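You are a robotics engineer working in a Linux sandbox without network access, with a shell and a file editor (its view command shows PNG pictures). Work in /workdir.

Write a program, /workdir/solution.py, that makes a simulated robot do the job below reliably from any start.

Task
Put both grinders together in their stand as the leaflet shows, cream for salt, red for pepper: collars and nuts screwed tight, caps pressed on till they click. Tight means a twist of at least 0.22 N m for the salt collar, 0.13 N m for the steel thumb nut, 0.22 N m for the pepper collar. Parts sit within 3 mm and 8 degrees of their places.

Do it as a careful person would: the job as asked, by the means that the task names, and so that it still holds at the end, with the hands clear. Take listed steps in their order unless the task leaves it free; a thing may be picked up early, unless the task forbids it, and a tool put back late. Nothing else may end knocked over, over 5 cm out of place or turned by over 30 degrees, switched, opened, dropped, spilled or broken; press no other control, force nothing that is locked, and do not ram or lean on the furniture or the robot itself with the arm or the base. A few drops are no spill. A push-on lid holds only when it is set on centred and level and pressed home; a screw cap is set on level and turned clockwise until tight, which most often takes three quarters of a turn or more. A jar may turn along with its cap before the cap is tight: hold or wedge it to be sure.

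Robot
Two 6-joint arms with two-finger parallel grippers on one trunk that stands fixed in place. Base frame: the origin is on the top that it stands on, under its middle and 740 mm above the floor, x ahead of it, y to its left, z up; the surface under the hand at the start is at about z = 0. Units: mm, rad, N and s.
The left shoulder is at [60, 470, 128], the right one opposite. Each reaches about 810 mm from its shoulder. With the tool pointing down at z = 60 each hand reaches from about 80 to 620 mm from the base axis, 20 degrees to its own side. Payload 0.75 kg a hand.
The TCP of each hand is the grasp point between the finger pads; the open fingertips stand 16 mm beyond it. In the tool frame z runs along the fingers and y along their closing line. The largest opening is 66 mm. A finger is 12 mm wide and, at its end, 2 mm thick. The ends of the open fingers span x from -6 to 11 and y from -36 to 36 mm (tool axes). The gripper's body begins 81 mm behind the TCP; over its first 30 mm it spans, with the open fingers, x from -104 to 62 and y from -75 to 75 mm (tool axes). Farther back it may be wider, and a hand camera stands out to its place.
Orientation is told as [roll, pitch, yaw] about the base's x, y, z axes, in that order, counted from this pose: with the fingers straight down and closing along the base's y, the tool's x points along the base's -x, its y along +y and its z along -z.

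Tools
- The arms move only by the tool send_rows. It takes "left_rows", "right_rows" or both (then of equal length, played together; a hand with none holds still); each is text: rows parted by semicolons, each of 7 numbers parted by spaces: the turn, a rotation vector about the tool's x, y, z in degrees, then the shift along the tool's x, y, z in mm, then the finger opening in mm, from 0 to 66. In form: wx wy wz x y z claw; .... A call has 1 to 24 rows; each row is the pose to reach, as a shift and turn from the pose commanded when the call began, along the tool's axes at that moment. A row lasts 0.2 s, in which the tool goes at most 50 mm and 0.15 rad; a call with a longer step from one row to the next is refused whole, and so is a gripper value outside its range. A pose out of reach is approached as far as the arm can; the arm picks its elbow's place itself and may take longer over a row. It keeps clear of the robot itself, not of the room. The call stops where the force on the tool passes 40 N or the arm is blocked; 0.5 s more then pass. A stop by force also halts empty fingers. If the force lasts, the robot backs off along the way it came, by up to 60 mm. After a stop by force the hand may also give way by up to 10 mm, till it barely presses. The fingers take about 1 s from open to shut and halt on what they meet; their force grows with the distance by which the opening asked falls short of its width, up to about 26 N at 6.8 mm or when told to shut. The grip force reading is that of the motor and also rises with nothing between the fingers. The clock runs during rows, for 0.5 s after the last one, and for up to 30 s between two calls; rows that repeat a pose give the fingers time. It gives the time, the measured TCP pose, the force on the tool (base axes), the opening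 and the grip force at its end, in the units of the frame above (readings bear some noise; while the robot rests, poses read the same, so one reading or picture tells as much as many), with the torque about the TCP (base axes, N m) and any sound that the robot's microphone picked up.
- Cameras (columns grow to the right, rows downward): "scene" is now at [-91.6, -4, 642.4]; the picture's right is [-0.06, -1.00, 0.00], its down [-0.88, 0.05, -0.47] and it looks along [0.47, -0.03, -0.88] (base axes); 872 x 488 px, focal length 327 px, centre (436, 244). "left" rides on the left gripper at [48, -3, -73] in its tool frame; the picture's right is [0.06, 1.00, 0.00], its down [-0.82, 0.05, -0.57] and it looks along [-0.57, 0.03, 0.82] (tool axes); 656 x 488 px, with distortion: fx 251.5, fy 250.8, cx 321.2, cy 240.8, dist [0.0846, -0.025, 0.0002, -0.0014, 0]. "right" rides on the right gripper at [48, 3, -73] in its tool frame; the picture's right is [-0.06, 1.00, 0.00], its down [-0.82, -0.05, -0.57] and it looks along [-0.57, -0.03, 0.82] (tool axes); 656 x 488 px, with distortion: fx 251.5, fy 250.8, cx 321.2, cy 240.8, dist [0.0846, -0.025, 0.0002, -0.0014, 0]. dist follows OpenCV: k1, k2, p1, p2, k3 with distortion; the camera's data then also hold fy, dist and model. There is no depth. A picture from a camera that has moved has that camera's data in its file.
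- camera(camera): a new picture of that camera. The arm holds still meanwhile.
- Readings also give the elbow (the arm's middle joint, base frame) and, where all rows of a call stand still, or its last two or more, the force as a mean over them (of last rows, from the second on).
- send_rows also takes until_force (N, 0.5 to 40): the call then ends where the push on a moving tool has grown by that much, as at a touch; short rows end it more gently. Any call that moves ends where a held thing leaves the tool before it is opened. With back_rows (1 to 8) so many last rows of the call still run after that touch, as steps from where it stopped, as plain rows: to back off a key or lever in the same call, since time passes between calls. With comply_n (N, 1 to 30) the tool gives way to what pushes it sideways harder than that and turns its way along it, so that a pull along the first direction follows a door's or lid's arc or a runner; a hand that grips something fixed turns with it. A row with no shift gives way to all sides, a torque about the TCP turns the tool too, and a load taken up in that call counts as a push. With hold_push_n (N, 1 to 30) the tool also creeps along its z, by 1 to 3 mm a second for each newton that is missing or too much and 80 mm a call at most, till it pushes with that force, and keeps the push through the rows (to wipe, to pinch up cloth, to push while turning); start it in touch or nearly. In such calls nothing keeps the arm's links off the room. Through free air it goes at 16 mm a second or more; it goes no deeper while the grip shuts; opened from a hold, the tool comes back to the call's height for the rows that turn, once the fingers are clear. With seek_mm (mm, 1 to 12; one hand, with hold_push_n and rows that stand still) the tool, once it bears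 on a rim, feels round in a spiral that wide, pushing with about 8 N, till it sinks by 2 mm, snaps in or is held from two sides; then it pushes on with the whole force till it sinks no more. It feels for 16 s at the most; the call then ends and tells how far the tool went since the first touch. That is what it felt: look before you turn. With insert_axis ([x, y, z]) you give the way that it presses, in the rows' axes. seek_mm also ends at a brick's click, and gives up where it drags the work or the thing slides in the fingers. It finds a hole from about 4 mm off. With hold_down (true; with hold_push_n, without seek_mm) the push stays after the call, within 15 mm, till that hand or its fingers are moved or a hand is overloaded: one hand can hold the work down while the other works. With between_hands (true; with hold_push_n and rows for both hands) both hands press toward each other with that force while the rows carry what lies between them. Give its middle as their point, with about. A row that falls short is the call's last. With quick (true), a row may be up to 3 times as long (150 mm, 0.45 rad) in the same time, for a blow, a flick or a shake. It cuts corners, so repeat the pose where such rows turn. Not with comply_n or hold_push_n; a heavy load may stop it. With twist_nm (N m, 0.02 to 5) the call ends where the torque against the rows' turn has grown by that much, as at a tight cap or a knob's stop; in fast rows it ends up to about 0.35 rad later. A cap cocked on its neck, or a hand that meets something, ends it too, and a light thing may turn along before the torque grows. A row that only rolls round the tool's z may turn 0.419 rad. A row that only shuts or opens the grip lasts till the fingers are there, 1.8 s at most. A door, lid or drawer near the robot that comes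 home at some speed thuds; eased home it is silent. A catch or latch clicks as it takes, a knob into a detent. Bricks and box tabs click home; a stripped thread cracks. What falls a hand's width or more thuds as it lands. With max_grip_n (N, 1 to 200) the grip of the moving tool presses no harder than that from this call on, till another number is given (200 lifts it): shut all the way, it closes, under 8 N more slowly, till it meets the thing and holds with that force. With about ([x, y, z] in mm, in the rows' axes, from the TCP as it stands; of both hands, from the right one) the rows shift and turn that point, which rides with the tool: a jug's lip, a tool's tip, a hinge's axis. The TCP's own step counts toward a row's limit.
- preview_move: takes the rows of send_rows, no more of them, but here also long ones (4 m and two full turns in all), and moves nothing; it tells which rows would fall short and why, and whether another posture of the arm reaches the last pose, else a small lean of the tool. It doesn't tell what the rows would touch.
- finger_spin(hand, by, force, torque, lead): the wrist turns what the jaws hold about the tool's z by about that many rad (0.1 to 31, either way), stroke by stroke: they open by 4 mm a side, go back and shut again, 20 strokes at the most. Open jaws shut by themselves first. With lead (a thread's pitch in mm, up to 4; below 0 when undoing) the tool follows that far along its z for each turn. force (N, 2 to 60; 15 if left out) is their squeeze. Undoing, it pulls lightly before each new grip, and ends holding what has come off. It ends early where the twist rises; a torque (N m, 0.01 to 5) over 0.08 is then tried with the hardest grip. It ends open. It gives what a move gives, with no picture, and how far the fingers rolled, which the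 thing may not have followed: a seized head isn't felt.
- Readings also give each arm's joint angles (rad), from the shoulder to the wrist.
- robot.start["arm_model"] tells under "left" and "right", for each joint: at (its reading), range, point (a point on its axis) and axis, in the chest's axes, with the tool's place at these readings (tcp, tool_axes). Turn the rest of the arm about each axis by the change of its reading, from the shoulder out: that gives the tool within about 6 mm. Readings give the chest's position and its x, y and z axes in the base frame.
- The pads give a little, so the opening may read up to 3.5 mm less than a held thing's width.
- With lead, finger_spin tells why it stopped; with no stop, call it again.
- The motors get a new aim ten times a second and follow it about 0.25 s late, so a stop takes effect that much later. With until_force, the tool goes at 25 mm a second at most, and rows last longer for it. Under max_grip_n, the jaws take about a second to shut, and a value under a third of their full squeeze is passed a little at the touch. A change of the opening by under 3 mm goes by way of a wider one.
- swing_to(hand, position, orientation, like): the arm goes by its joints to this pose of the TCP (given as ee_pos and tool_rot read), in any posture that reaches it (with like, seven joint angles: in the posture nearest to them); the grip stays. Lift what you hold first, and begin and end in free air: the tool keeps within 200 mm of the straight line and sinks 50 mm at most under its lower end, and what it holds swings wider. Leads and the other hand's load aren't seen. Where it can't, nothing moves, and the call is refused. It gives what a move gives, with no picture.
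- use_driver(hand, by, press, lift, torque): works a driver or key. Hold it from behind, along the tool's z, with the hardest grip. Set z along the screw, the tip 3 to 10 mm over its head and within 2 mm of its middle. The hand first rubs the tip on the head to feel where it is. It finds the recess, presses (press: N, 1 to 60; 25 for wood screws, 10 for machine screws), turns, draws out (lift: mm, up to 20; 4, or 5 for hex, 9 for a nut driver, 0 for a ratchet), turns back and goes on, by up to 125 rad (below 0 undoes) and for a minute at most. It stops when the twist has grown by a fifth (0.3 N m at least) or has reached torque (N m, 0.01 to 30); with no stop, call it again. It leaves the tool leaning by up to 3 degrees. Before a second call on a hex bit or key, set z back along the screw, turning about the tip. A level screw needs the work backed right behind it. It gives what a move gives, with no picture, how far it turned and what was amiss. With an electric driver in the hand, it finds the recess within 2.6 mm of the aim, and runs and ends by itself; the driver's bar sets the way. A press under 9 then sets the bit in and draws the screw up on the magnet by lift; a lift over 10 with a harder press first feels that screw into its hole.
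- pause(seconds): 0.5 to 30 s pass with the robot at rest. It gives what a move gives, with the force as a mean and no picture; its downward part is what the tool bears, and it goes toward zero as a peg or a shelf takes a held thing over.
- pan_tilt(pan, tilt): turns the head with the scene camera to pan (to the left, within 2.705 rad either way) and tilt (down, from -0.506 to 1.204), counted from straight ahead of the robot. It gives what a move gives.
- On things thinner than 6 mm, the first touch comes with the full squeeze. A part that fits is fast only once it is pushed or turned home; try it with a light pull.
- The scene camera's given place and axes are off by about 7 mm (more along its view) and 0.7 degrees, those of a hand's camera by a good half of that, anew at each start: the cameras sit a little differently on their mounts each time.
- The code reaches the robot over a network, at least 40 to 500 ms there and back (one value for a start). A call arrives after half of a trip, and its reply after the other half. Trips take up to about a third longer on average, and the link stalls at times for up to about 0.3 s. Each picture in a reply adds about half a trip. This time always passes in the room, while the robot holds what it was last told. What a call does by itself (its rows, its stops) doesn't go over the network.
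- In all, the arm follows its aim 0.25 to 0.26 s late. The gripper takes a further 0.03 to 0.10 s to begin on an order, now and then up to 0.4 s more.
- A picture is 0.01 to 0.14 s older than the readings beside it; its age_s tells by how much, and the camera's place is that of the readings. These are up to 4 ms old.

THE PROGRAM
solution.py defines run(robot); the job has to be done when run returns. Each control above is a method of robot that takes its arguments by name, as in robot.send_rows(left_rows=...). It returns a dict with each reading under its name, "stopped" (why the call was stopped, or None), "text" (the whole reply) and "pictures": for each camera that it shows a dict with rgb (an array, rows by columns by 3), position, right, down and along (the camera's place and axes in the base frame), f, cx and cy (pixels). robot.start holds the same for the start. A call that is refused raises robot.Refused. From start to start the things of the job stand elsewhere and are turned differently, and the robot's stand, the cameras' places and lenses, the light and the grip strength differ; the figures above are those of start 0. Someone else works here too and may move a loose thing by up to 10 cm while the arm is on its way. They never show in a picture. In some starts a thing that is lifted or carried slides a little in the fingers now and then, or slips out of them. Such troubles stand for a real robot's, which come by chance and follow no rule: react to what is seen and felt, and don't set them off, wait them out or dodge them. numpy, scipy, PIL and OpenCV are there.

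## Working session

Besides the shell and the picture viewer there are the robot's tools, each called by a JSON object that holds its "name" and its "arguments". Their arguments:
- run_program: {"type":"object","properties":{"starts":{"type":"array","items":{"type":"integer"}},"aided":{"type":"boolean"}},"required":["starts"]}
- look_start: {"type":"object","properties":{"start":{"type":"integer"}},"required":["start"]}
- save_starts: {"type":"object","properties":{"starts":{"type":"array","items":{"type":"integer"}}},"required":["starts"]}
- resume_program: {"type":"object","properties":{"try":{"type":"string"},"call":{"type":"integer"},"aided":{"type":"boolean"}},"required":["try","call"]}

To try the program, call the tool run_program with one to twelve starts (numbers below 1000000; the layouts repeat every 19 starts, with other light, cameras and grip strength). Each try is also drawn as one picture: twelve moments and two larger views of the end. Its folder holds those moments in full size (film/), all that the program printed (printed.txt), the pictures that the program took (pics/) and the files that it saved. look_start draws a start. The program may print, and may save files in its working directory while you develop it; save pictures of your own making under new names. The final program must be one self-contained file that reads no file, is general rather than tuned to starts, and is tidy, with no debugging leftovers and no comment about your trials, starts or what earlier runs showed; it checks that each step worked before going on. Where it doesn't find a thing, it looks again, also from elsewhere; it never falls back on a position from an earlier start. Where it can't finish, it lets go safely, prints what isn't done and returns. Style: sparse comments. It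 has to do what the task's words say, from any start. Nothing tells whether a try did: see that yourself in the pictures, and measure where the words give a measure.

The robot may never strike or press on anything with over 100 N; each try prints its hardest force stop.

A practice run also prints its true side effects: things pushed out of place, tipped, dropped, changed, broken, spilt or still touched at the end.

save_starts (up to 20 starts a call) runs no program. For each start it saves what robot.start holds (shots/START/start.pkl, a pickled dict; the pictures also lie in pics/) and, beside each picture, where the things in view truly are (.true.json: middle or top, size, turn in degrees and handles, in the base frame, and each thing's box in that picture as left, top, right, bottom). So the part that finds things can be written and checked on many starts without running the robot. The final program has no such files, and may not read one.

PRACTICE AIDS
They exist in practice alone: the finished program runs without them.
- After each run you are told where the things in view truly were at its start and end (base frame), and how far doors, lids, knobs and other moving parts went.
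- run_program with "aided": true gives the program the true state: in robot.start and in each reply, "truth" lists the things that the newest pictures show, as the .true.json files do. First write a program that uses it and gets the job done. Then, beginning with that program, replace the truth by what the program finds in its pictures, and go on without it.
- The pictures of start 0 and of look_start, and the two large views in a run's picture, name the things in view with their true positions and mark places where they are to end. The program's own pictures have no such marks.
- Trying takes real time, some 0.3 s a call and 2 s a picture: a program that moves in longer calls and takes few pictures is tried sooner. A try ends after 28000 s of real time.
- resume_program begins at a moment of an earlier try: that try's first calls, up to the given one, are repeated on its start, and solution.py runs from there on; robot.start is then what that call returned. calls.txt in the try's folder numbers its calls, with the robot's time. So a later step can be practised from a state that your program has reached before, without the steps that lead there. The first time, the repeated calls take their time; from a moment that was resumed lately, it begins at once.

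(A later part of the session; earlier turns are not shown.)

{"name": "run_program", "arguments": {"starts": [1]}}

```text
start 1: the program ran to its end; ended at 13 s after 192 calls; force stops 0; side effects: none; picture: runs/023_start1/film.png
truly, at the start (base frame, mm): grinder stand middle [204.0, -29.0, 15.0], turned -79.0 degrees; rock salt jar middle [250.0, 318.0, 43.0], turned -90.0 degrees; jar seal middle [155.0, 318.0, 13.0], turned -90.0 degrees; burr spring middle [65.0, 160.0, 9.0], turned -90.0 degrees; ring burr middle [140.0, 160.0, 11.0], turned -90.0 degrees; cone burr middle [102.0, 200.0, 11.0], turned -90.0 degrees; salt twist head middle [250.0, 162.0, 21.0], turned -90.0 degrees; nylon washer middle [65.0, 240.0, 13.0], turned -90.0 degrees; peppercorn jar middle [250.0, -358.0, 43.0], turned -90.0 degrees; jar seal middle [155.0, -358.0, 13.0], turned -90.0 degrees; burr spring middle [65.0, -200.0, 9.0], turned -90.0 degrees; ring burr middle [140.0, -200.0, 11.0], turned -90.0 degrees; cone burr middle [102.0, -240.0, 11.0], turned -90.0 degrees; pepper twist head middle [250.0, -202.0, 21.0], turned -90.0 degrees; nylon washer middle [65.0, -280.0, 13.0], turned -90.0 degrees; salt collar middle [250.0, 240.0, 34.0], turned -90.0 degrees
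truly, at the end (base frame, mm): grinder stand middle [204.0, -29.0, 15.0], turned -79.0 degrees; rock salt jar middle [250.0, 318.0, 43.0], turned -90.0 degrees; jar seal middle [155.0, 318.0, 13.0], turned -90.0 degrees; burr spring middle [65.0, 160.0, 9.0], turned -90.0 degrees; ring burr middle [140.0, 160.0, 11.0], turned -90.0 degrees; cone burr middle [102.0, 200.0, 11.0], turned -90.0 degrees; salt twist head middle [250.0, 162.0, 21.0], turned -90.0 degrees; nylon washer middle [65.0, 240.0, 13.0], turned -90.0 degrees; peppercorn jar middle [250.0, -358.0, 43.0], turned -90.0 degrees; jar seal middle [155.0, -358.0, 13.0], turned -90.0 degrees; burr spring middle [65.0, -200.0, 9.0], turned -90.0 degrees; ring burr middle [140.0, -200.0, 11.0], turned -90.0 degrees; cone burr middle [102.0, -240.0, 11.0], turned -90.0 degrees; pepper twist head middle [250.0, -202.0, 21.0], turned -90.0 degrees; nylon washer middle [65.0, -280.0, 13.0], turned -90.0 degrees; salt collar middle [250.0, 240.0, 34.0], turned -90.0 degrees
opening 34 z 10  yaw-radial: [-90.0 -57.3 -28.6 -14.3   0.0  14.3  28.6  57.3  80.2]
0  172b  173b  153b  141b  138b  148b  162b  177b  172b
0.2  172b  159b  141b  127b  124b  135b  148b  170b  172b
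0.35  170b  151b  131b  117b  116b  125b  138b  165b  170b
0.5  173b  145b  123b  112b  111b  121b  132b  158b  169b
0.7  172b  138b  117b  106b  106b  117b  127b  147b  166b
0.9  170b  133b  113b  102b  102b  111b  123b  145b  162b
1.1  165b  130b  108b   96b   96b  105b  116b  140b  157b
opening 66 z 10  yaw-radial: [-90.0 -57.3 -28.6 -14.3   0.0  14.3  28.6  57.3  80.2]
0  172b  153b  138b  162b
0.2  172b  141b  124b  148b
0.35  170b  131b  116b  138b
0.5  173b  123b  111b  132b
0.7  172b  117b  106b  127b
0.9  170b  113b  102b  123b
1.1  165b  108b   96b  116b
opening 34 z 45  yaw-radial: [-90.0 -57.3 -28.6 -14.3   0.0  14.3  28.6  57.3  80.2]
0  166b  138b  129b  151b
0.2  165b  131b  122b  141b
0.35  164b  127b  121b  138b
0.5  162b  124b  120b  136b
0.7  159b  123b  119b  137b
0.9  156b  121b  117b  136b
1.1  158b  120b  117b  134b
opening 34 z 80  yaw-radial: [-90.0 -57.3 -28.6 -14.3   0.0  14.3  28.6  57.3  80.2]
0  150b  124b  123b  139b
0.2  150b  124b  122b  137b
0.35  149b  124b  121b  136b
0.5  149b  124b  120b  136b
0.7  148b  123b  119b  137b
0.9  147b  120b  117b  136b
1.1  153b  119b  117b  133b
reversed
-2.9  152b  131b  122b  116b  114b  146?
-2.4  170b  158b  149b  141b  133b  129b
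-2  174b  170b  166b  161b  153b  147b
tangential neg lean  172b  172b  183b  180b  181b  174b
x 30  120b  110b  106b  102b   96b
x 45  124b  115b  111b  106b  100b
x 75  122b  113b  110b  104b   99b
x 90  119b  109b  105b   99b   95b
right hand would fall short: row 2 (row 2: the arm would meet the robot's body; short by 25.0 mm and 0.0 rad; no clear posture reaches the last pose from here)
```

```bash
cd /workdir; ls runs/021_start16/film runs/022_start50/film; python3 - <<'E'
import cv2,glob,numpy as np
fs=sorted(glob.glob('runs/021_start16/film/*'))
im=[cv2.imread(f) for f in fs]
print([i.shape for i in im][:2])
a=im[10]; b=im[0]
h,w=a.shape[:2]
out=np.vstack([cv2.resize(a[int(h*.1):int(h*.6),int(w*.25):int(w*.75)],(1400,790),interpolation=cv2.INTER_CUBIC)])
out=(255*(out/255.)**.55).astype(np.uint8)
cv2.imwrite('pics/a.png',out)
E
```

```text
runs/021_start16/film:
00_0s.png
01_40s.png
02_114s.png
03_158s.png
04_220s.png
05_340s.png
06_468s.png
07_715s.png
08_837s.png
09_979s.png
10_1204s.png
11_1351s.png

runs/022_start50/film:
00_0s.png
01_27s.png
02_64s.png
03_108s.png
04_155s.png
05_194s.png
06_277s.png
07_342s.png
08_473s.png
09_586s.png
10_763s.png
11_836s.png
[(400, 640, 3), (400, 640, 3)]
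```

View /workdir/pics/a.png

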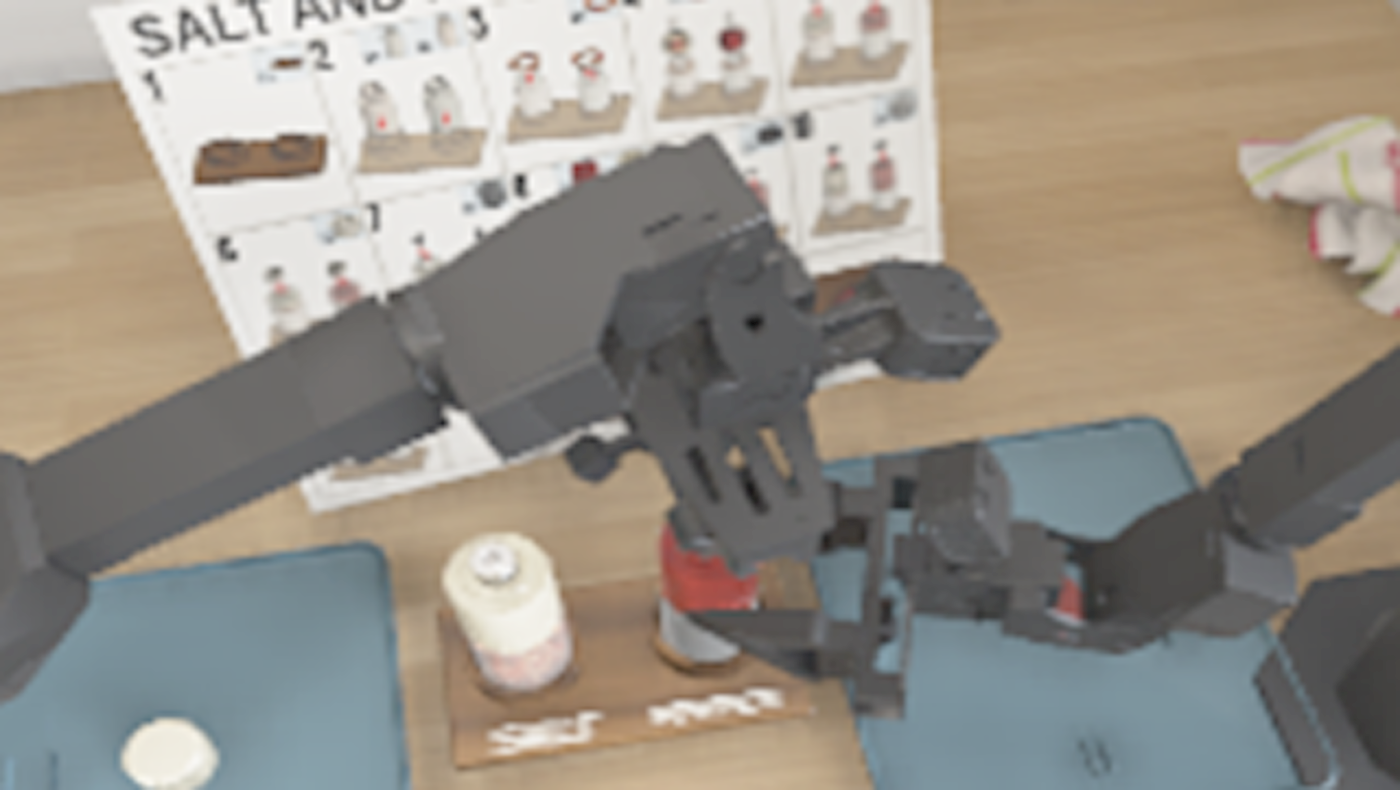

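```bash
cd /workdir; cat dev/ms.py dev/pk.py; head -12 runs/022_start55/notes.txt | grep -v "  go"| cut -c1-200; grep -E "gripped|inspect" runs/022_start55/notes.txt | head -12 | cut -c1-200; python3 dev/ms.py 022_start55:_collar:0:8 022_start47:measure_spring 022_start44:over_seal:1:2
```

```text
import sys,glob; sys.path.insert(0,'/workdir/dev')
from sn import *
# ms.py run:pattern:slice ...
T=[];N=[]
for a in sys.argv[1:]:
    if a in('nodots','full'): continue
    r,p,*sl=a.split(':'); run=glob.glob(f'runs/{r}')[0]
    F=sorted({f for q in p.split(',') for f in glob.glob(f'{run}/snap/*{q}*.pkl')})
    if sl: F=F[slice(*[int(x) if x else None for x in sl])]
    for f in F:
        x=load(f); T.append(x); N.append(r.split('_start')[1]+' '+x[0].name)
T=T[:20]; cols=3 if len(T)<=6 else 4 if len(T)<=12 else 5
sheet([tile(x[0],[] if 'full' in sys.argv else x[1],x[2],size=1500//cols,dots='nodots' not in sys.argv) for x in T],'pics/a.png',cols,N)
import re,glob,sys
import numpy as np
K=sys.argv[1]
V=lambda s:np.array(s.replace('ax','').split(),float)
for d in sorted(glob.glob('runs/017_start*')+glob.glob('runs/02*_start*')):
    kind=None; P=[]
    for l in open(d+'/notes.txt'):
        m=re.match(r'(\d+) pick (\w+) (\w+)',l)
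        if m: kind=m.group(3); who=m.group(2); P=[]
        if kind!=K: continue
        m=re.search(r'(gripped|inspect \w+) ([\d.]+) .*in hand \[(.*?)\]',l)
        if m:
            v=V(m.group(3))
            if m.group(1)=='gripped': g=v; first=None
            elif first is None: first=v
        m=re.search(r'peck \w+ \[(.*?)\]',l)
        if m: f=V(m.group(1)); P.append(f'{f[2]:.1f}/{f[2]+v[2]-g[2]:.1f}')
        m=re.search(r'measure \w+ \w+ \[(.*?)\]',l)
        if (m or 'MISHAP' in l) and P:
            print(d[5:],who[0],'grip',g[[0,2]],'far',first[[0,2]],'last',v[[0,2]],' '.join(P),'=>',V(m.group(1))[2] if m else 'FAIL'); P=[]
2 mount [ 1.9 -4.0  6.2  0.0 -0.0 -0.0] 0.99
5 mount [-1.5 -1.3 -7.5  0.0 -0.0  0.0] 0.91
91 gripped 51.20 miss [-0.8  0.8  0.4] seen [ 0.2  1.6 -0.5] in hand [-1.8 -0.0 58.6] 0.71
95 inspect far 51.20 in hand [-1.6 -0.1 58.7] ax[-0.2  0.1] 0.75 target [ 0.1  0.0 -0.4] 0.66
98 inspect near 51.20 in hand [-1.7 -0.1 58.7] ax[-0.1  0.0] 0.72 target [-0.2  0.5 -0.0] 0.64
103 inspect near 51.20 in hand [-2.2 -1.3 59.1] ax[-0.6  0.9] 0.64 target [ 0.1 -0.2  0.0] 0.60
127 gripped 48.20 miss [0.2 0.1 0.5] seen [-0.7  0.5 -0.1] in hand [ 1.2 -0.0 15.6] 0.82
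131 inspect far 47.90 in hand [ 1.3 -0.1 15.6] ax[-0.3 -0.1] 0.73 target [-0.3  0.4  0.0] 0.61
134 inspect near 47.90 in hand [ 1.4 -0.1 15.4] ax[-0.6 -0.2] 0.74 target [ 0.4 -0.1  0.0] 0.60
139 inspect near 47.90 in hand [ 1.5 -0.0 15.1] ax[ 0.3 -0.1] 0.72 target [ 0.1 -0.2 -0.1] 0.56
144 inspect near 47.90 in hand [ 1.1  0.0 15.1] ax[ 9.4 -0.4] 0.55 target [-0.6  0.5  0.0] 0.59
167 gripped 49.80 miss [ 0.7 -1.3  0.4] seen [ 0.6 -2.1  0.3] in hand [-1.9  0.0 16.3] 0.39
170 inspect far 49.80 in hand [-1.9 -0.2 15.6] ax[0.2 0.7] 0.66 target [-0.4 -0.1 -0.1] 0.69
173 inspect near 49.80 in hand [-2.1 -0.2 15.8] ax[0.5 0.4] 0.62 target [ 2.3  1.3 -0.0] 0.58
```

View /workdir/pics/a.png

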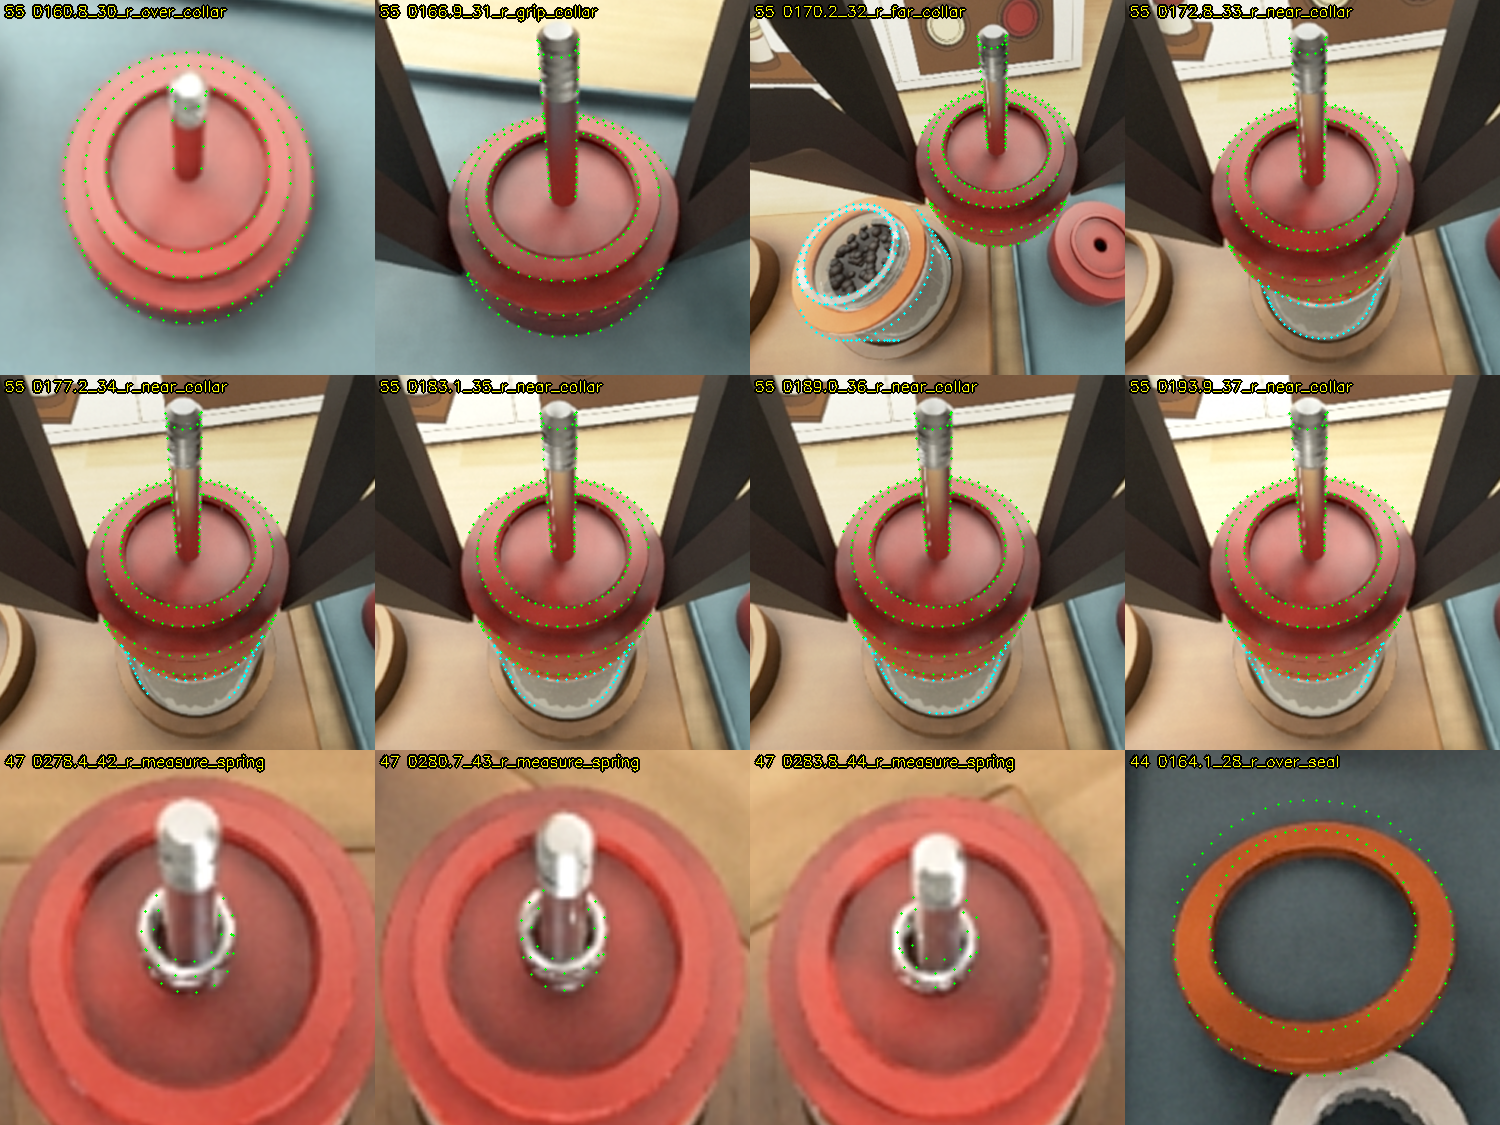

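```bash
cd /workdir; wc -l src/*.py; cat dev/build.sh; cat dev/tail.py; cat dev/x6.py; cat src/a_vision.py
```

```text
  384 src/a_vision.py
  306 src/b_arm.py
  777 src/c_job.py
 1467 total
#!/bin/bash
cd /workdir
(echo "import os; os.environ['OPENBLAS_NUM_THREADS']='1'"; cat src/a_vision.py src/b_arm.py src/c_job.py dev/tail.py dev/$1.py) > solution.py
python3 -m py_compile solution.py


# ---- practice harness ----
import pickle as _pk, time as _tm, glob as _gl, os as _os
np.set_printoptions(precision=1,suppress=True,linewidth=200,floatmode='fixed')
_S=dict(t=0.,n=0)
def _f(x):
    if isinstance(x,(float,np.floating)): return f'{x:.2f}'
    if isinstance(x,np.ndarray) and x.size==3 and abs(norm(x)-1)<1e-6: return 'ax'+str(np.degrees(x[:2]))
    return str(x)
def note(*a):
    with open('notes.txt','a') as f: f.write(f"{_S['t']:.0f} "+' '.join(map(_f,a))+'\n')
def snap(view,bodies,tag,others=()):
    _S['n']+=1; _os.makedirs('snap',exist_ok=True); name=f"snap/{_S['t']:06.1f}_{_S['n']%100:02d}_{view.arm.name[0] if hasattr(view,'arm') else 's'}_{tag}"
    d={k:v for k,v in view.__dict__.items() if k not in('image','flow','mask','arm')}
    if hasattr(view,'arm'): d['mount']=view.arm.mount
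    _pk.dump(dict(view=d,mask=cv2.imencode('.png',view.mask)[1],bodies=[(b.kind,b.hue,b.at,b.axis) for b in bodies],others=[(b.kind,b.hue,b.at,b.axis) for b in others]),open(name+'.pkl','wb'))
def trace(arm,what,n,stopped):
    with open('trace.txt','a') as f: f.write(' '.join([f"{_S['t']:.2f}",arm.name,what,str(n),str(int(bool(stopped)))]+[f'{v:.5f}' for v in (*arm.command,*arm.q,*arm.way,*arm.force,*arm.torque,arm.width)])+'\n')
class _Proxy:
    def __init__(s,r): s._r=r; s.start=r.start; s.Refused=r.Refused
    def __getattr__(s,k):
        f=getattr(s._r,k)
        def g(**kw):
            r=f(**kw)
            if 'time' in r: _S['t']=r['time']
            _S['last']=r
            snd=[l for l in r.get('text','').split('\n') if 'sound' in l or 'hear' in l]
            if snd: note('SOUND',snd)
            return r
        return g
class _P(_pk.Pickler):
    def persistent_id(s,o):
        if isinstance(o,_Proxy): return 'robot'
        if isinstance(o,type) and globals().get(o.__name__) is o and o.__name__ in('Lab','Job','Grinder','Arm','Body','View'): return o.__name__
class _U(_pk.Unpickler):
    def persistent_load(s,k): return _S['robot'] if k=='robot' else globals()[k]
def checkpoint(job,tag):
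    with open(f"ck_{_S['t']:.1f}_{tag}.pkl",'wb') as f: _P(f).dump(job)
    note('CK',tag)
def resumed(robot):
    _S['robot']=r=_Proxy(robot); _S['t']=robot.start.get('time',-1)
    if _S['t']==0: return r,None
    C=[_U(open(f,'rb')).load() for f in _gl.glob('/workdir/runs/0*/ck_*.pkl') if abs(float(f.split('/ck_')[1].split('_')[0])-_S['t'])<.11]
    job=min(C,key=lambda j:sum(norm(g.arm.angles-np.array(robot.start[g.arm.name+'_joint angles'])[Arm.JOINTS]) for g in j.grinders))
    for g in job.grinders:
        for k,v in dict(pending=None,hint=None,posture=None,levels=[]).items(): g.__dict__.setdefault(k,v)
        for k,v in dict(clicked=False,span=0.,shoulder=g.arm.points[1]).items(): g.arm.__dict__.setdefault(k,v)
        g.arm.read(robot.start)
    for g in job.grinders:
        for b in job.bodies()+list(g.blank.values())+[g.arm.held]*(g.arm.held is not None): b.__init__(b.kind,b.hue,b.at,b.axis)
    return r,job
def run(robot):
    robot,job=resumed(robot)
    try:
        if job is None:
            job=Job(robot); job.survey(); job.grinders[1].arm.grip(66); checkpoint(job,'survey')
        for i,kind in enumerate(ORDER):
            for g in job.grinders:
                if len(g.stack)==i: job.mount(g,kind); checkpoint(job,g.name+kind)
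    except Failed as e: print('Stopped:',e); job.withdraw()
    for g in job.grinders: print(g.name,ORDER[len(g.stack):])
"""Assembles the salt and the pepper grinder in their stand, in the leaflet's order.

Every part is a body of revolution, so it is found and measured by fitting its outline to the
hand cameras' pictures. The same fits calibrate the arms, whose readings are some degrees off.
Units: mm, rad, N. Poses are 4 x 4 matrices in the base frame.
"""
import re

import cv2
import numpy as np
from scipy.optimize import linear_sum_assignment
from scipy.spatial.transform import Rotation

cv2.setNumThreads(1)
X, Y, Z = np.eye(3)
DOWN = np.diag([-1., 1, -1])
norm = np.linalg.norm

# Edge circles (radius, height) and solid tubes (inner radius, outer radius, bottom, top).
SHAPES = {
    'plate': ([], [(0, 85, 0, 12)]),
    'well': ([(32.9, 12), (32.8, 29.5), (26.9, 28), (26.9, 12.3)], [(27, 32.8, 12, 29.5)]),
    'jar': ([(26, .8), (26, 59.5), (16.8, 77.8), (14.7, 77.8)], [(0, 26, 0, 59.5), (0, 16.8, 59.5, 78)]),
    'seal': ([(24.4, 3.5), (18.1, 3.3)], [(18.1, 24.4, 0, 3.5)]),
    'collar': ([(25.3, 0), (25.4, 16.2), (20.5, 20.5), (16.3, 20.3), (2.7, 58)],
               [(0, 25.35, 0, 16.2), (16.3, 20.5, 16.2, 20.4), (0, 2.85, 16.2, 60)]),
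    'spring': ([(5.6, 1), (5.6, 9), (4.1, 9.5)], [(4.1, 5.7, 0, 9.6)]),
    'ring': ([(14.9, 0), (15, 12.6), (9.1, 12.2)], [(9.1, 15, 0, 12.6)]),
    'cone': ([(8.6, 13.4), (3.8, 13.2)], [(3.8, 8.6, 7, 13.4)]),
    'head': ([(25.35, 0), (24.7, 30.4), (16.3, 34), (14.2, 34), (3.2, 29.8)],
             [(3.2, 25.35, 0, 30), (14.2, 16.3, 30, 34)]),
    'washer': ([(8.9, .2), (8.9, 3.8), (3.7, .2), (3.7, 3.8)], [(3.7, 8.9, 0, 3.9)]),
    'nut': ([(10.5, .5), (10.4, 10.1), (3.15, 10.2)], [(3.15, 10.3, 0, 10.2)]),
    'cap': ([(20.4, 0), (20.5, 19.7)], [(0, 20.5, 0, 19.7), (0, 18.7, 19.7, 22.3)]),
}
# Hues as log(red / green), log(blue / green), and how far they may stray.
HUES = {'cream': (.08, -.17, .3), 'red': (1., -.15, .5), 'orange': (.8, -.8, .45), 'grey': (.02, 0, .3),
        'wood': (.42, -.4, .33), 'salt': (.2, -.07, .3), 'pepper': (.08, -.1, .35)}

# Given place and axes of each hand's camera in its tool frame.
MOUNTS = {'left': ([48, -3, -73], [[.058, -.8167, -.5742], [.9983, .0475, .0334], [0, -.5751, .8181]]),
          'right': ([48, 3, -72.3], [[-.0608, -.8166, -.574], [.9981, -.0498, -.0349], [0, -.575, .8181]])}
# Corners of a finger in the tool frame, y counted from half the opening; the first two are its tip.
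FINGER = np.array([[8.16, .23, 17.52], [-1.79, -.14, 16.47], [-24.4, 6.24, -44.53], [-26, 8, -56], [0, 60, -70],
                   [28, 60, -42], [28, 22, -42], [17.95, 24.97, -34.6]])
TIP = 17.


def turn(vector):
    return cv2.Rodrigues(np.asarray(vector, float))[0]


def turn_of(R):
    return Rotation.from_matrix(R).as_rotvec()


def onto(a, b):
    """The shortest turn from one direction to another."""
    normal = np.cross(a, b)
    return turn(normal * np.arctan2(norm(normal), a @ b) / max(norm(normal), 1e-9))


def pose(position=(0, 0, 0), R=np.eye(3)):
    T = np.eye(4)
    T[:3, :3], T[:3, 3] = R, position
    return T


def inverse(T):
    return pose(-T[:3, :3].T @ T[:3, 3], T[:3, :3].T)


def apply(T, points):
    return points @ T[:3, :3].T + T[:3, 3]


def gap(T, origin):
    """Shift and turn, in base axes, that lead from origin to T."""
    return np.r_[T[:3, 3] - origin[:3, 3], turn_of(T[:3, :3] @ origin[:3, :3].T)]


def moved(T, step):
    return pose(T[:3, 3] + step[:3], turn(step[3:]) @ T[:3, :3])


def shifted(T, shift):
    return pose(T[:3, 3] + shift, T[:3, :3])


def grid(*axes):
    return np.stack(np.meshgrid(*axes, indexing='ij'), -1).reshape(-1, len(axes)).astype(float)


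def span(reach, step):
    n = int(round(reach / step))
    return np.arange(-n, n + 1) * step


class Body:
    """A part: the middle of its foot and its axis."""

    def __init__(self, kind, hue, at=(0, 0, 0), axis=Z):
        self.kind, self.hue, self.at, self.axis = kind, hue, np.array(at, float), np.array(axis, float)
        self.circles, self.tubes = SHAPES[kind]
        self.radius = max(tube[1] for tube in self.tubes)
        self.height = max(tube[3] for tube in self.tubes)

    def copy(self, at=None, axis=None):
        return Body(self.kind, self.hue, self.at if at is None else at, self.axis if axis is None else axis)

    def carried(self, T):
        return self.copy(apply(T, self.at), T[:3, :3] @ self.axis)

    def point(self, height):
        return self.at + height * self.axis

    def spokes(self, angles):
        u = np.cross(self.axis, X if abs(self.axis[0]) < .9 else Y)
        u /= norm(u)
        return np.outer(np.cos(angles), u) + np.outer(np.sin(angles), np.cross(self.axis, u))


def hidden(points, eye, bodies):
    """Which points a body screens from the eye."""
    out = np.zeros(len(points), bool)
    rays = eye - points
    for body in bodies:
        rel = points - body.at
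        z, dz = rel @ body.axis, rays @ body.axis
        dz = np.where(abs(dz) < 1e-6, 1e-6, dz)
        r, dr = rel - np.outer(z, body.axis), rays - np.outer(dz, body.axis)
        a, b, c = (dr * dr).sum(1) + 1e-9, (r * dr).sum(1), (r * r).sum(1)
        for inner, outer, bottom, top in body.tubes:
            ta, tb = (bottom + .4 - z) / dz, (top - .4 - z) / dz
            t0, t1 = np.maximum(np.minimum(ta, tb), 0), np.minimum(np.maximum(ta, tb), 1)
            near, first, last = ((a * t + 2 * b) * t + c for t in (np.clip(-b / a, t0, t1), t0, t1))
            out |= (t1 > t0) & (near < (outer - .4) ** 2) & (np.maximum(first, last) > (inner and inner + .4) ** 2)
    return out


class View:
    """A picture with the pose of its camera."""

    def __init__(self, picture):
        self.given = pose(picture['position'],
                          Rotation.from_matrix(np.c_[picture['right'], picture['down'], picture['along']]).as_matrix())
        self.T = self.given
        self.focal = np.array([picture['f'], picture.get('fy', picture['f'])])
        self.centre = np.array([picture['cx'], picture['cy']])
        self.lens = picture.get('dist', np.zeros(5))[:4]
        self.image = cv2.GaussianBlur(picture['rgb'], (0, 0), .6)
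        self.mask = np.ones(self.image.shape[:2], np.uint8)
        self.mask[5:-5, 5:-5] = 0
        soft = cv2.GaussianBlur(picture['rgb'].astype(np.float32), (0, 0), 1.1)
        gx, gy = cv2.Sobel(soft, -1, 1, 0, scale=1 / 8), cv2.Sobel(soft, -1, 0, 1, scale=1 / 8)
        xx, yy, xy = (gx * gx).sum(2), (gy * gy).sum(2), (gx * gy).sum(2)
        self.grain = max(float(np.sqrt(np.median(xx + yy))), .6)
        # Direction of the edges as a doubled angle, its length saturating with contrast.
        self.flow = (np.dstack([xx - yy, 2 * xy]) / (xx + yy + (4 * self.grain) ** 2)[..., None] * 127 + 128).astype(np.uint8)

    @property
    def eye(self):
        return self.T[:3, 3]

    def pixels(self, local):
        z = np.maximum(local[..., 2], 1)
        x, y = local[..., 0] / z, local[..., 1] / z
        k1, k2, p1, p2 = self.lens
        rr = np.minimum(x * x + y * y, 2.8)
        bulge = 1 + rr * (k1 + rr * k2)
        return np.stack([x * bulge + 2 * p1 * x * y + p2 * (rr + 2 * x * x),
                         y * bulge + 2 * p2 * x * y + p1 * (rr + 2 * y * y)], -1) * self.focal + self.centre

    def project(self, points):
        return self.pixels((points - self.eye) @ self.T[:3, :3])

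    def shows(self, uv):
        uv = np.clip(uv, 0, np.array(self.mask.shape[::-1]) - 1).astype(int)
        return self.mask[uv[..., 1], uv[..., 0]] == 0

    def sample(self, uv, image=None):
        """Values at a two-dimensional array of pixels."""
        image = self.image if image is None else image
        return cv2.remap(image, uv.astype(np.float32), None, cv2.INTER_LINEAR, borderMode=cv2.BORDER_REPLICATE).astype(np.float32)

    def mask_fingers(self, mount, opening):
        cover = np.zeros_like(self.mask)
        for side in (-1, 1):
            corners = (FINGER + Y * opening / 2) * [1, side, 1]
            rim = np.concatenate([np.linspace(a, b, 8) for a, b in zip(corners, np.roll(corners, -1, 0))])
            cv2.fillPoly(cover, [self.pixels(apply(inverse(mount), rim)).round().astype(np.int32)], 1)
        self.mask |= cv2.dilate(cover, np.ones((7, 7), np.uint8))
        self.mask[380:] = 1

    def outline(self, bodies, others=(), pitch=3., clip=True):
        """Visible edge points of the bodies and the edges' directions there."""
        points, tangents = [], []
        for body in bodies:
            sight = self.eye - body.point(body.height / 2)
            density = self.focal[0] / norm(sight) / pitch
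            for radius, height in body.circles:
                n = int(np.clip(2 * np.pi * radius * density, 8, 240 / pitch))
                spokes = body.spokes(np.arange(n) * 2 * np.pi / n)
                points.append(body.point(height) + radius * spokes)
                tangents.append(np.cross(body.axis, spokes))
            aside = sight - (sight @ body.axis) * body.axis
            far = norm(aside)
            for _, radius, bottom, top in body.tubes:
                n = min(int((top - bottom - 2) * density * far / norm(sight)), 20)
                if far > 1.3 * radius and n > 1:
                    for side in (-1, 1):
                        spoke = turn(body.axis * side * np.arccos(radius / far)) @ aside / far
                        points.append(body.at + radius * spoke + np.outer(np.linspace(bottom + 1, top - 1, n), body.axis))
                        tangents.append(np.tile(body.axis, (n, 1)))
        points, tangents = np.concatenate(points), np.concatenate(tangents)
        keep = ~hidden(points, self.eye, [*bodies, *others])
        if clip:
            keep &= self.shows(self.project(points))
        return points[keep], tangents[keep]

    def normals(self, points, tangents):
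        uv = self.project(points)
        along = self.project(points + .05 * tangents) - uv
        along /= norm(along, axis=1)[:, None] + 1e-9
        return uv, along, along[:, ::-1] * [1, -1]

    def agreement(self, points, tangents, shifts):
        """For each shift of the points: how well the picture's edges follow them, and how many show."""
        if not len(points):
            return np.zeros((2, len(shifts)))
        nx, ny = self.normals(points, tangents)[2].T
        R = self.T[:3, :3]
        uv = self.pixels(((points - self.eye) @ R).astype(np.float32) + (shifts @ R).astype(np.float32)[:, None])
        flow, seen = (self.sample(uv, self.flow) - 127.5) / 127, self.shows(uv)
        return np.array([((flow[..., 0] * (nx * nx - ny * ny) + flow[..., 1] * 2 * nx * ny) * seen).sum(1), seen.sum(1)])

    def edges(self, points, tangents, reach):
        """Pixels from each point to the edge beside it, that edge's weight, and pixels per mm."""
        uv, along, across = self.normals(points, tangents)
        steps = np.arange(-reach - 1.5, reach + 1.6, .5)
        line = uv[:, None] + steps[:, None] * across[:, None]
        profile = sum(self.sample(line + k * along[:, None]) for k in (-1.2, 0, 1.2)) / 3
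        slope, steps = norm(profile[:, 4:] - profile[:, :-4], axis=2) / 2, steps[2:-2]
        peaks = (slope[:, 1:-1] >= slope[:, :-2]) & (slope[:, 1:-1] > slope[:, 2:])
        k = np.argmax(peaks * np.sqrt(slope[:, 1:-1]) * np.exp(-(steps[1:-1] / reach) ** 2), 1) + 1
        a, b, c = (slope[np.arange(len(k)), k + i] for i in (-1, 0, 1))
        offset = steps[k] + np.clip(.25 * (a - c) / np.minimum(a - 2 * b + c, -1e-6), -.5, .5)
        rate = np.stack([((self.project(points + .05 * e) - uv) * across).sum(1) / .05 for e in (X, Y, Z)], 1)
        return offset, np.clip(b / self.grain / 6 - .2, 0, 1) * peaks.any(1), rate

    def colour(self, body):
        """Median colour of the body's widest upper face, or None where it is out of sight."""
        inner, outer, _, top = max(body.tubes, key=lambda tube: tube[1])
        inner = max([inner] + [tube[1] for tube in body.tubes if tube[3] > top and tube[1] < outer - 3])
        spokes = body.spokes(np.arange(24) * np.pi / 12)
        uv = self.project(body.point(top) + (inner + outer) / 2 * spokes)
        uv = uv[self.shows(uv)]
        return np.median(self.sample(uv[None])[0], 0) + 4 if len(uv) > 3 else None


def off_colour(views, body):
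    """0 where the body shows its own hue, growing with the difference."""
    colours = [c for c in (view.colour(body) for view in views) if c is not None]
    if not colours:
        return 1.
    r, g, b = np.median(colours, 0)
    red, blue, slack = HUES[body.hue]
    return max(np.hypot(np.log(r / g) - red, np.log(b / g) - blue) / slack - 1, 0)


def match(views, bodies, shifts, others=(), pitch=4.):
    """Score, up to 1, of the bodies at each of these shifts."""
    total = sum(view.agreement(*view.outline(bodies, others, pitch, clip=False), shifts) for view in views)
    return total[0] / (np.maximum(total[1], .6 * total[1].max()) + 8)


def fit(views, bodies, spread, lean=1e-4, others=(), reaches=(3, 2, 2, 1.5, 1.5), start=np.zeros(3)):
    """Moves the bodies as one onto the pictures' edges, starting from the shift `start`.

    spread (mm, three values or a covariance) and lean (rad) tell how far they may be off.
    Returns the new bodies, the share of their outline that was found, and the information on the shift.
    """
    prior = np.eye(6) / lean ** 2
    prior[:3, :3] = np.linalg.inv(spread) if np.ndim(spread) == 2 else np.diag(1. / np.square(spread))
    pivot = bodies[0].point(bodies[0].height / 2)
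    state, found, H = np.r_[start, 0, 0, 0.], 0., np.zeros((6, 6))

    def placed():
        T = moved(pose(pivot), state) @ pose(-pivot)
        return [body.carried(T) for body in bodies]

    for reach in reaches:
        rows = []
        for view in views:
            points, tangents = view.outline(placed(), others)
            if len(points):
                offset, weight, rate = view.edges(points, tangents, reach)
                rows.append(np.c_[offset, weight, rate, np.cross(points - pivot - state[:3], rate)])
        if not rows:
            return bodies, 0., H[:3, :3]
        rows = np.concatenate(rows)
        offset, weight, A, step = rows[:, 0], rows[:, 1], rows[:, 2:], np.zeros(6)
        for _ in range(3):
            w = weight / (1 + ((offset - A @ step) / (reach / 3)) ** 2)
            H = A.T @ (A * w[:, None])
            step = np.linalg.solve(H + prior, A.T @ (w * offset) - prior @ state)
        state = state + step
        found = (weight * np.exp(-.5 * ((offset - A @ step) / .7) ** 2)).sum() / (len(rows) + 6)
    return placed(), found, H[:3, :3]


def sight(views, body, reach, depth=0., others=()):
    """Looks for the body within reach of where it is thought to be; returns it, its score and information."""
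    step = float(np.clip(reach / 10, 1, 2))
    shifts = grid(span(reach, step), span(reach, step), [-depth, 0, depth] if depth > 3 else [0])
    start = shifts[np.argmax(match(views, [body], shifts, others))]
    (body,), score, information = fit(views, [body], (reach, reach, max(depth, .2)), others=others, start=start)
    return body, score - off_colour(views, body), information


def search(views, body, low, high, levels, others=(), count=4):
    """The likeliest places of the body within a rectangle, best first, as (score, body)."""
    step = 1.5 if body.radius < 12 else 2.5
    shifts = grid(span(21, step), span(21, step), [0])
    peaks = []
    for at in grid(*(np.arange(a + 20, b + 20, 42) for a, b in zip(low, high)), levels):
        near = [view for view in views if view.shows(view.project(at + grid([-20, 20], [-20, 20], [0]))).any()]
        if near:
            scores = match(near, [body.copy(at)], shifts, pitch=5)
            peak = body.copy(at + shifts[scores.argmax()])
            if all(norm((peak.at - other.at)[:2]) > .8 * (body.radius + other.radius) for other in others):
                peaks.append((scores.max() - off_colour(near, peak), peak))
    found = []
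    for _, peak in sorted(peaks, key=lambda item: -item[0]):
        if all(norm((peak.at - other.at)[:2]) > body.radius for _, other in found):
            (peak,), score, _ = fit(views, [peak], (3, 3, 8), others=others)
            found.append((score - off_colour(views, peak), peak))
            if len(found) == count:
                break
    return sorted(found, key=lambda item: -item[0])


def find_mount(view, mount, opening):
    """The camera's true pose in the tool frame, from the edges of the fingers in its picture."""
    points, tangents, dark = [], [], []
    for side in (-1, 1):
        corners = (FINGER + Y * opening / 2) * [1, side, 1]
        for a, b, shares in ((0, 1, np.linspace(.2, .8, 8)), (1, 2, np.linspace(.05, .9, 30)), (0, 7, np.linspace(.05, .85, 20))):
            edge = corners[b] - corners[a]
            points += [corners[a] + share * edge for share in shares]
            tangents += [edge / norm(edge)] * len(shares)
            dark += [side if b == 7 else -side] * len(shares)
    points, tangents = np.array(points), np.array(tangents)
    view.T = mount
    light, across = np.log(view.image.sum(2, dtype=np.float32) + 30), 1.5 * view.normals(points, tangents)[2]
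    shifts = grid(span(9, .75), span(9, .75), span(10.5, .75))
    uv = view.project(points - shifts[:, None])
    contrast = (view.sample(uv + across, light) - view.sample(uv - across, light)) * dark
    state = np.r_[shifts[np.clip(contrast, -.3, .3).mean(1).argmax()], 0, 0, 0]
    prior = np.diag([1 / 3 ** 2] * 3 + [1 / .004 ** 2] * 3)
    for reach in (3, 2, 2, 1.5, 1.5):
        view.T = moved(mount, state)
        offset, weight, rate = view.edges(points, tangents, reach)
        A = -np.c_[rate, np.cross(points - view.eye, rate)]
        w = 4 * weight / (1 + (4 * offset / reach) ** 2)
        state = state + np.linalg.solve(A.T @ (A * w[:, None]) + prior, A.T @ (w * offset) - prior @ state)
    return moved(mount, state), np.mean((abs(offset) < .8) & (weight > .3))


def identify(views, bodies, low, high, levels, others=(), least=.3):
    """Searches for several bodies at once, so that each place goes to the one that fits it best."""
    places, table = [], {}
    for i, body in enumerate(bodies):
        for score, found in search(views, body, low, high, levels, others):
            j = next((j for j, place in enumerate(places) if norm((place.at - found.at)[:2]) < .8 * (place.radius + found.radius)), len(places))
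            if j == len(places):
                places.append(found)
            if score > table.get((i, j), (least,))[0]:
                table[i, j] = score, found
    gains = np.zeros((len(bodies), len(places)))
    for key, (score, _) in table.items():
        gains[key] = score - least
    chosen = dict(zip(*linear_sum_assignment(gains, maximize=True)))
    return [table.get((i, chosen.get(i)), (0, None)) for i in range(len(bodies))]
```

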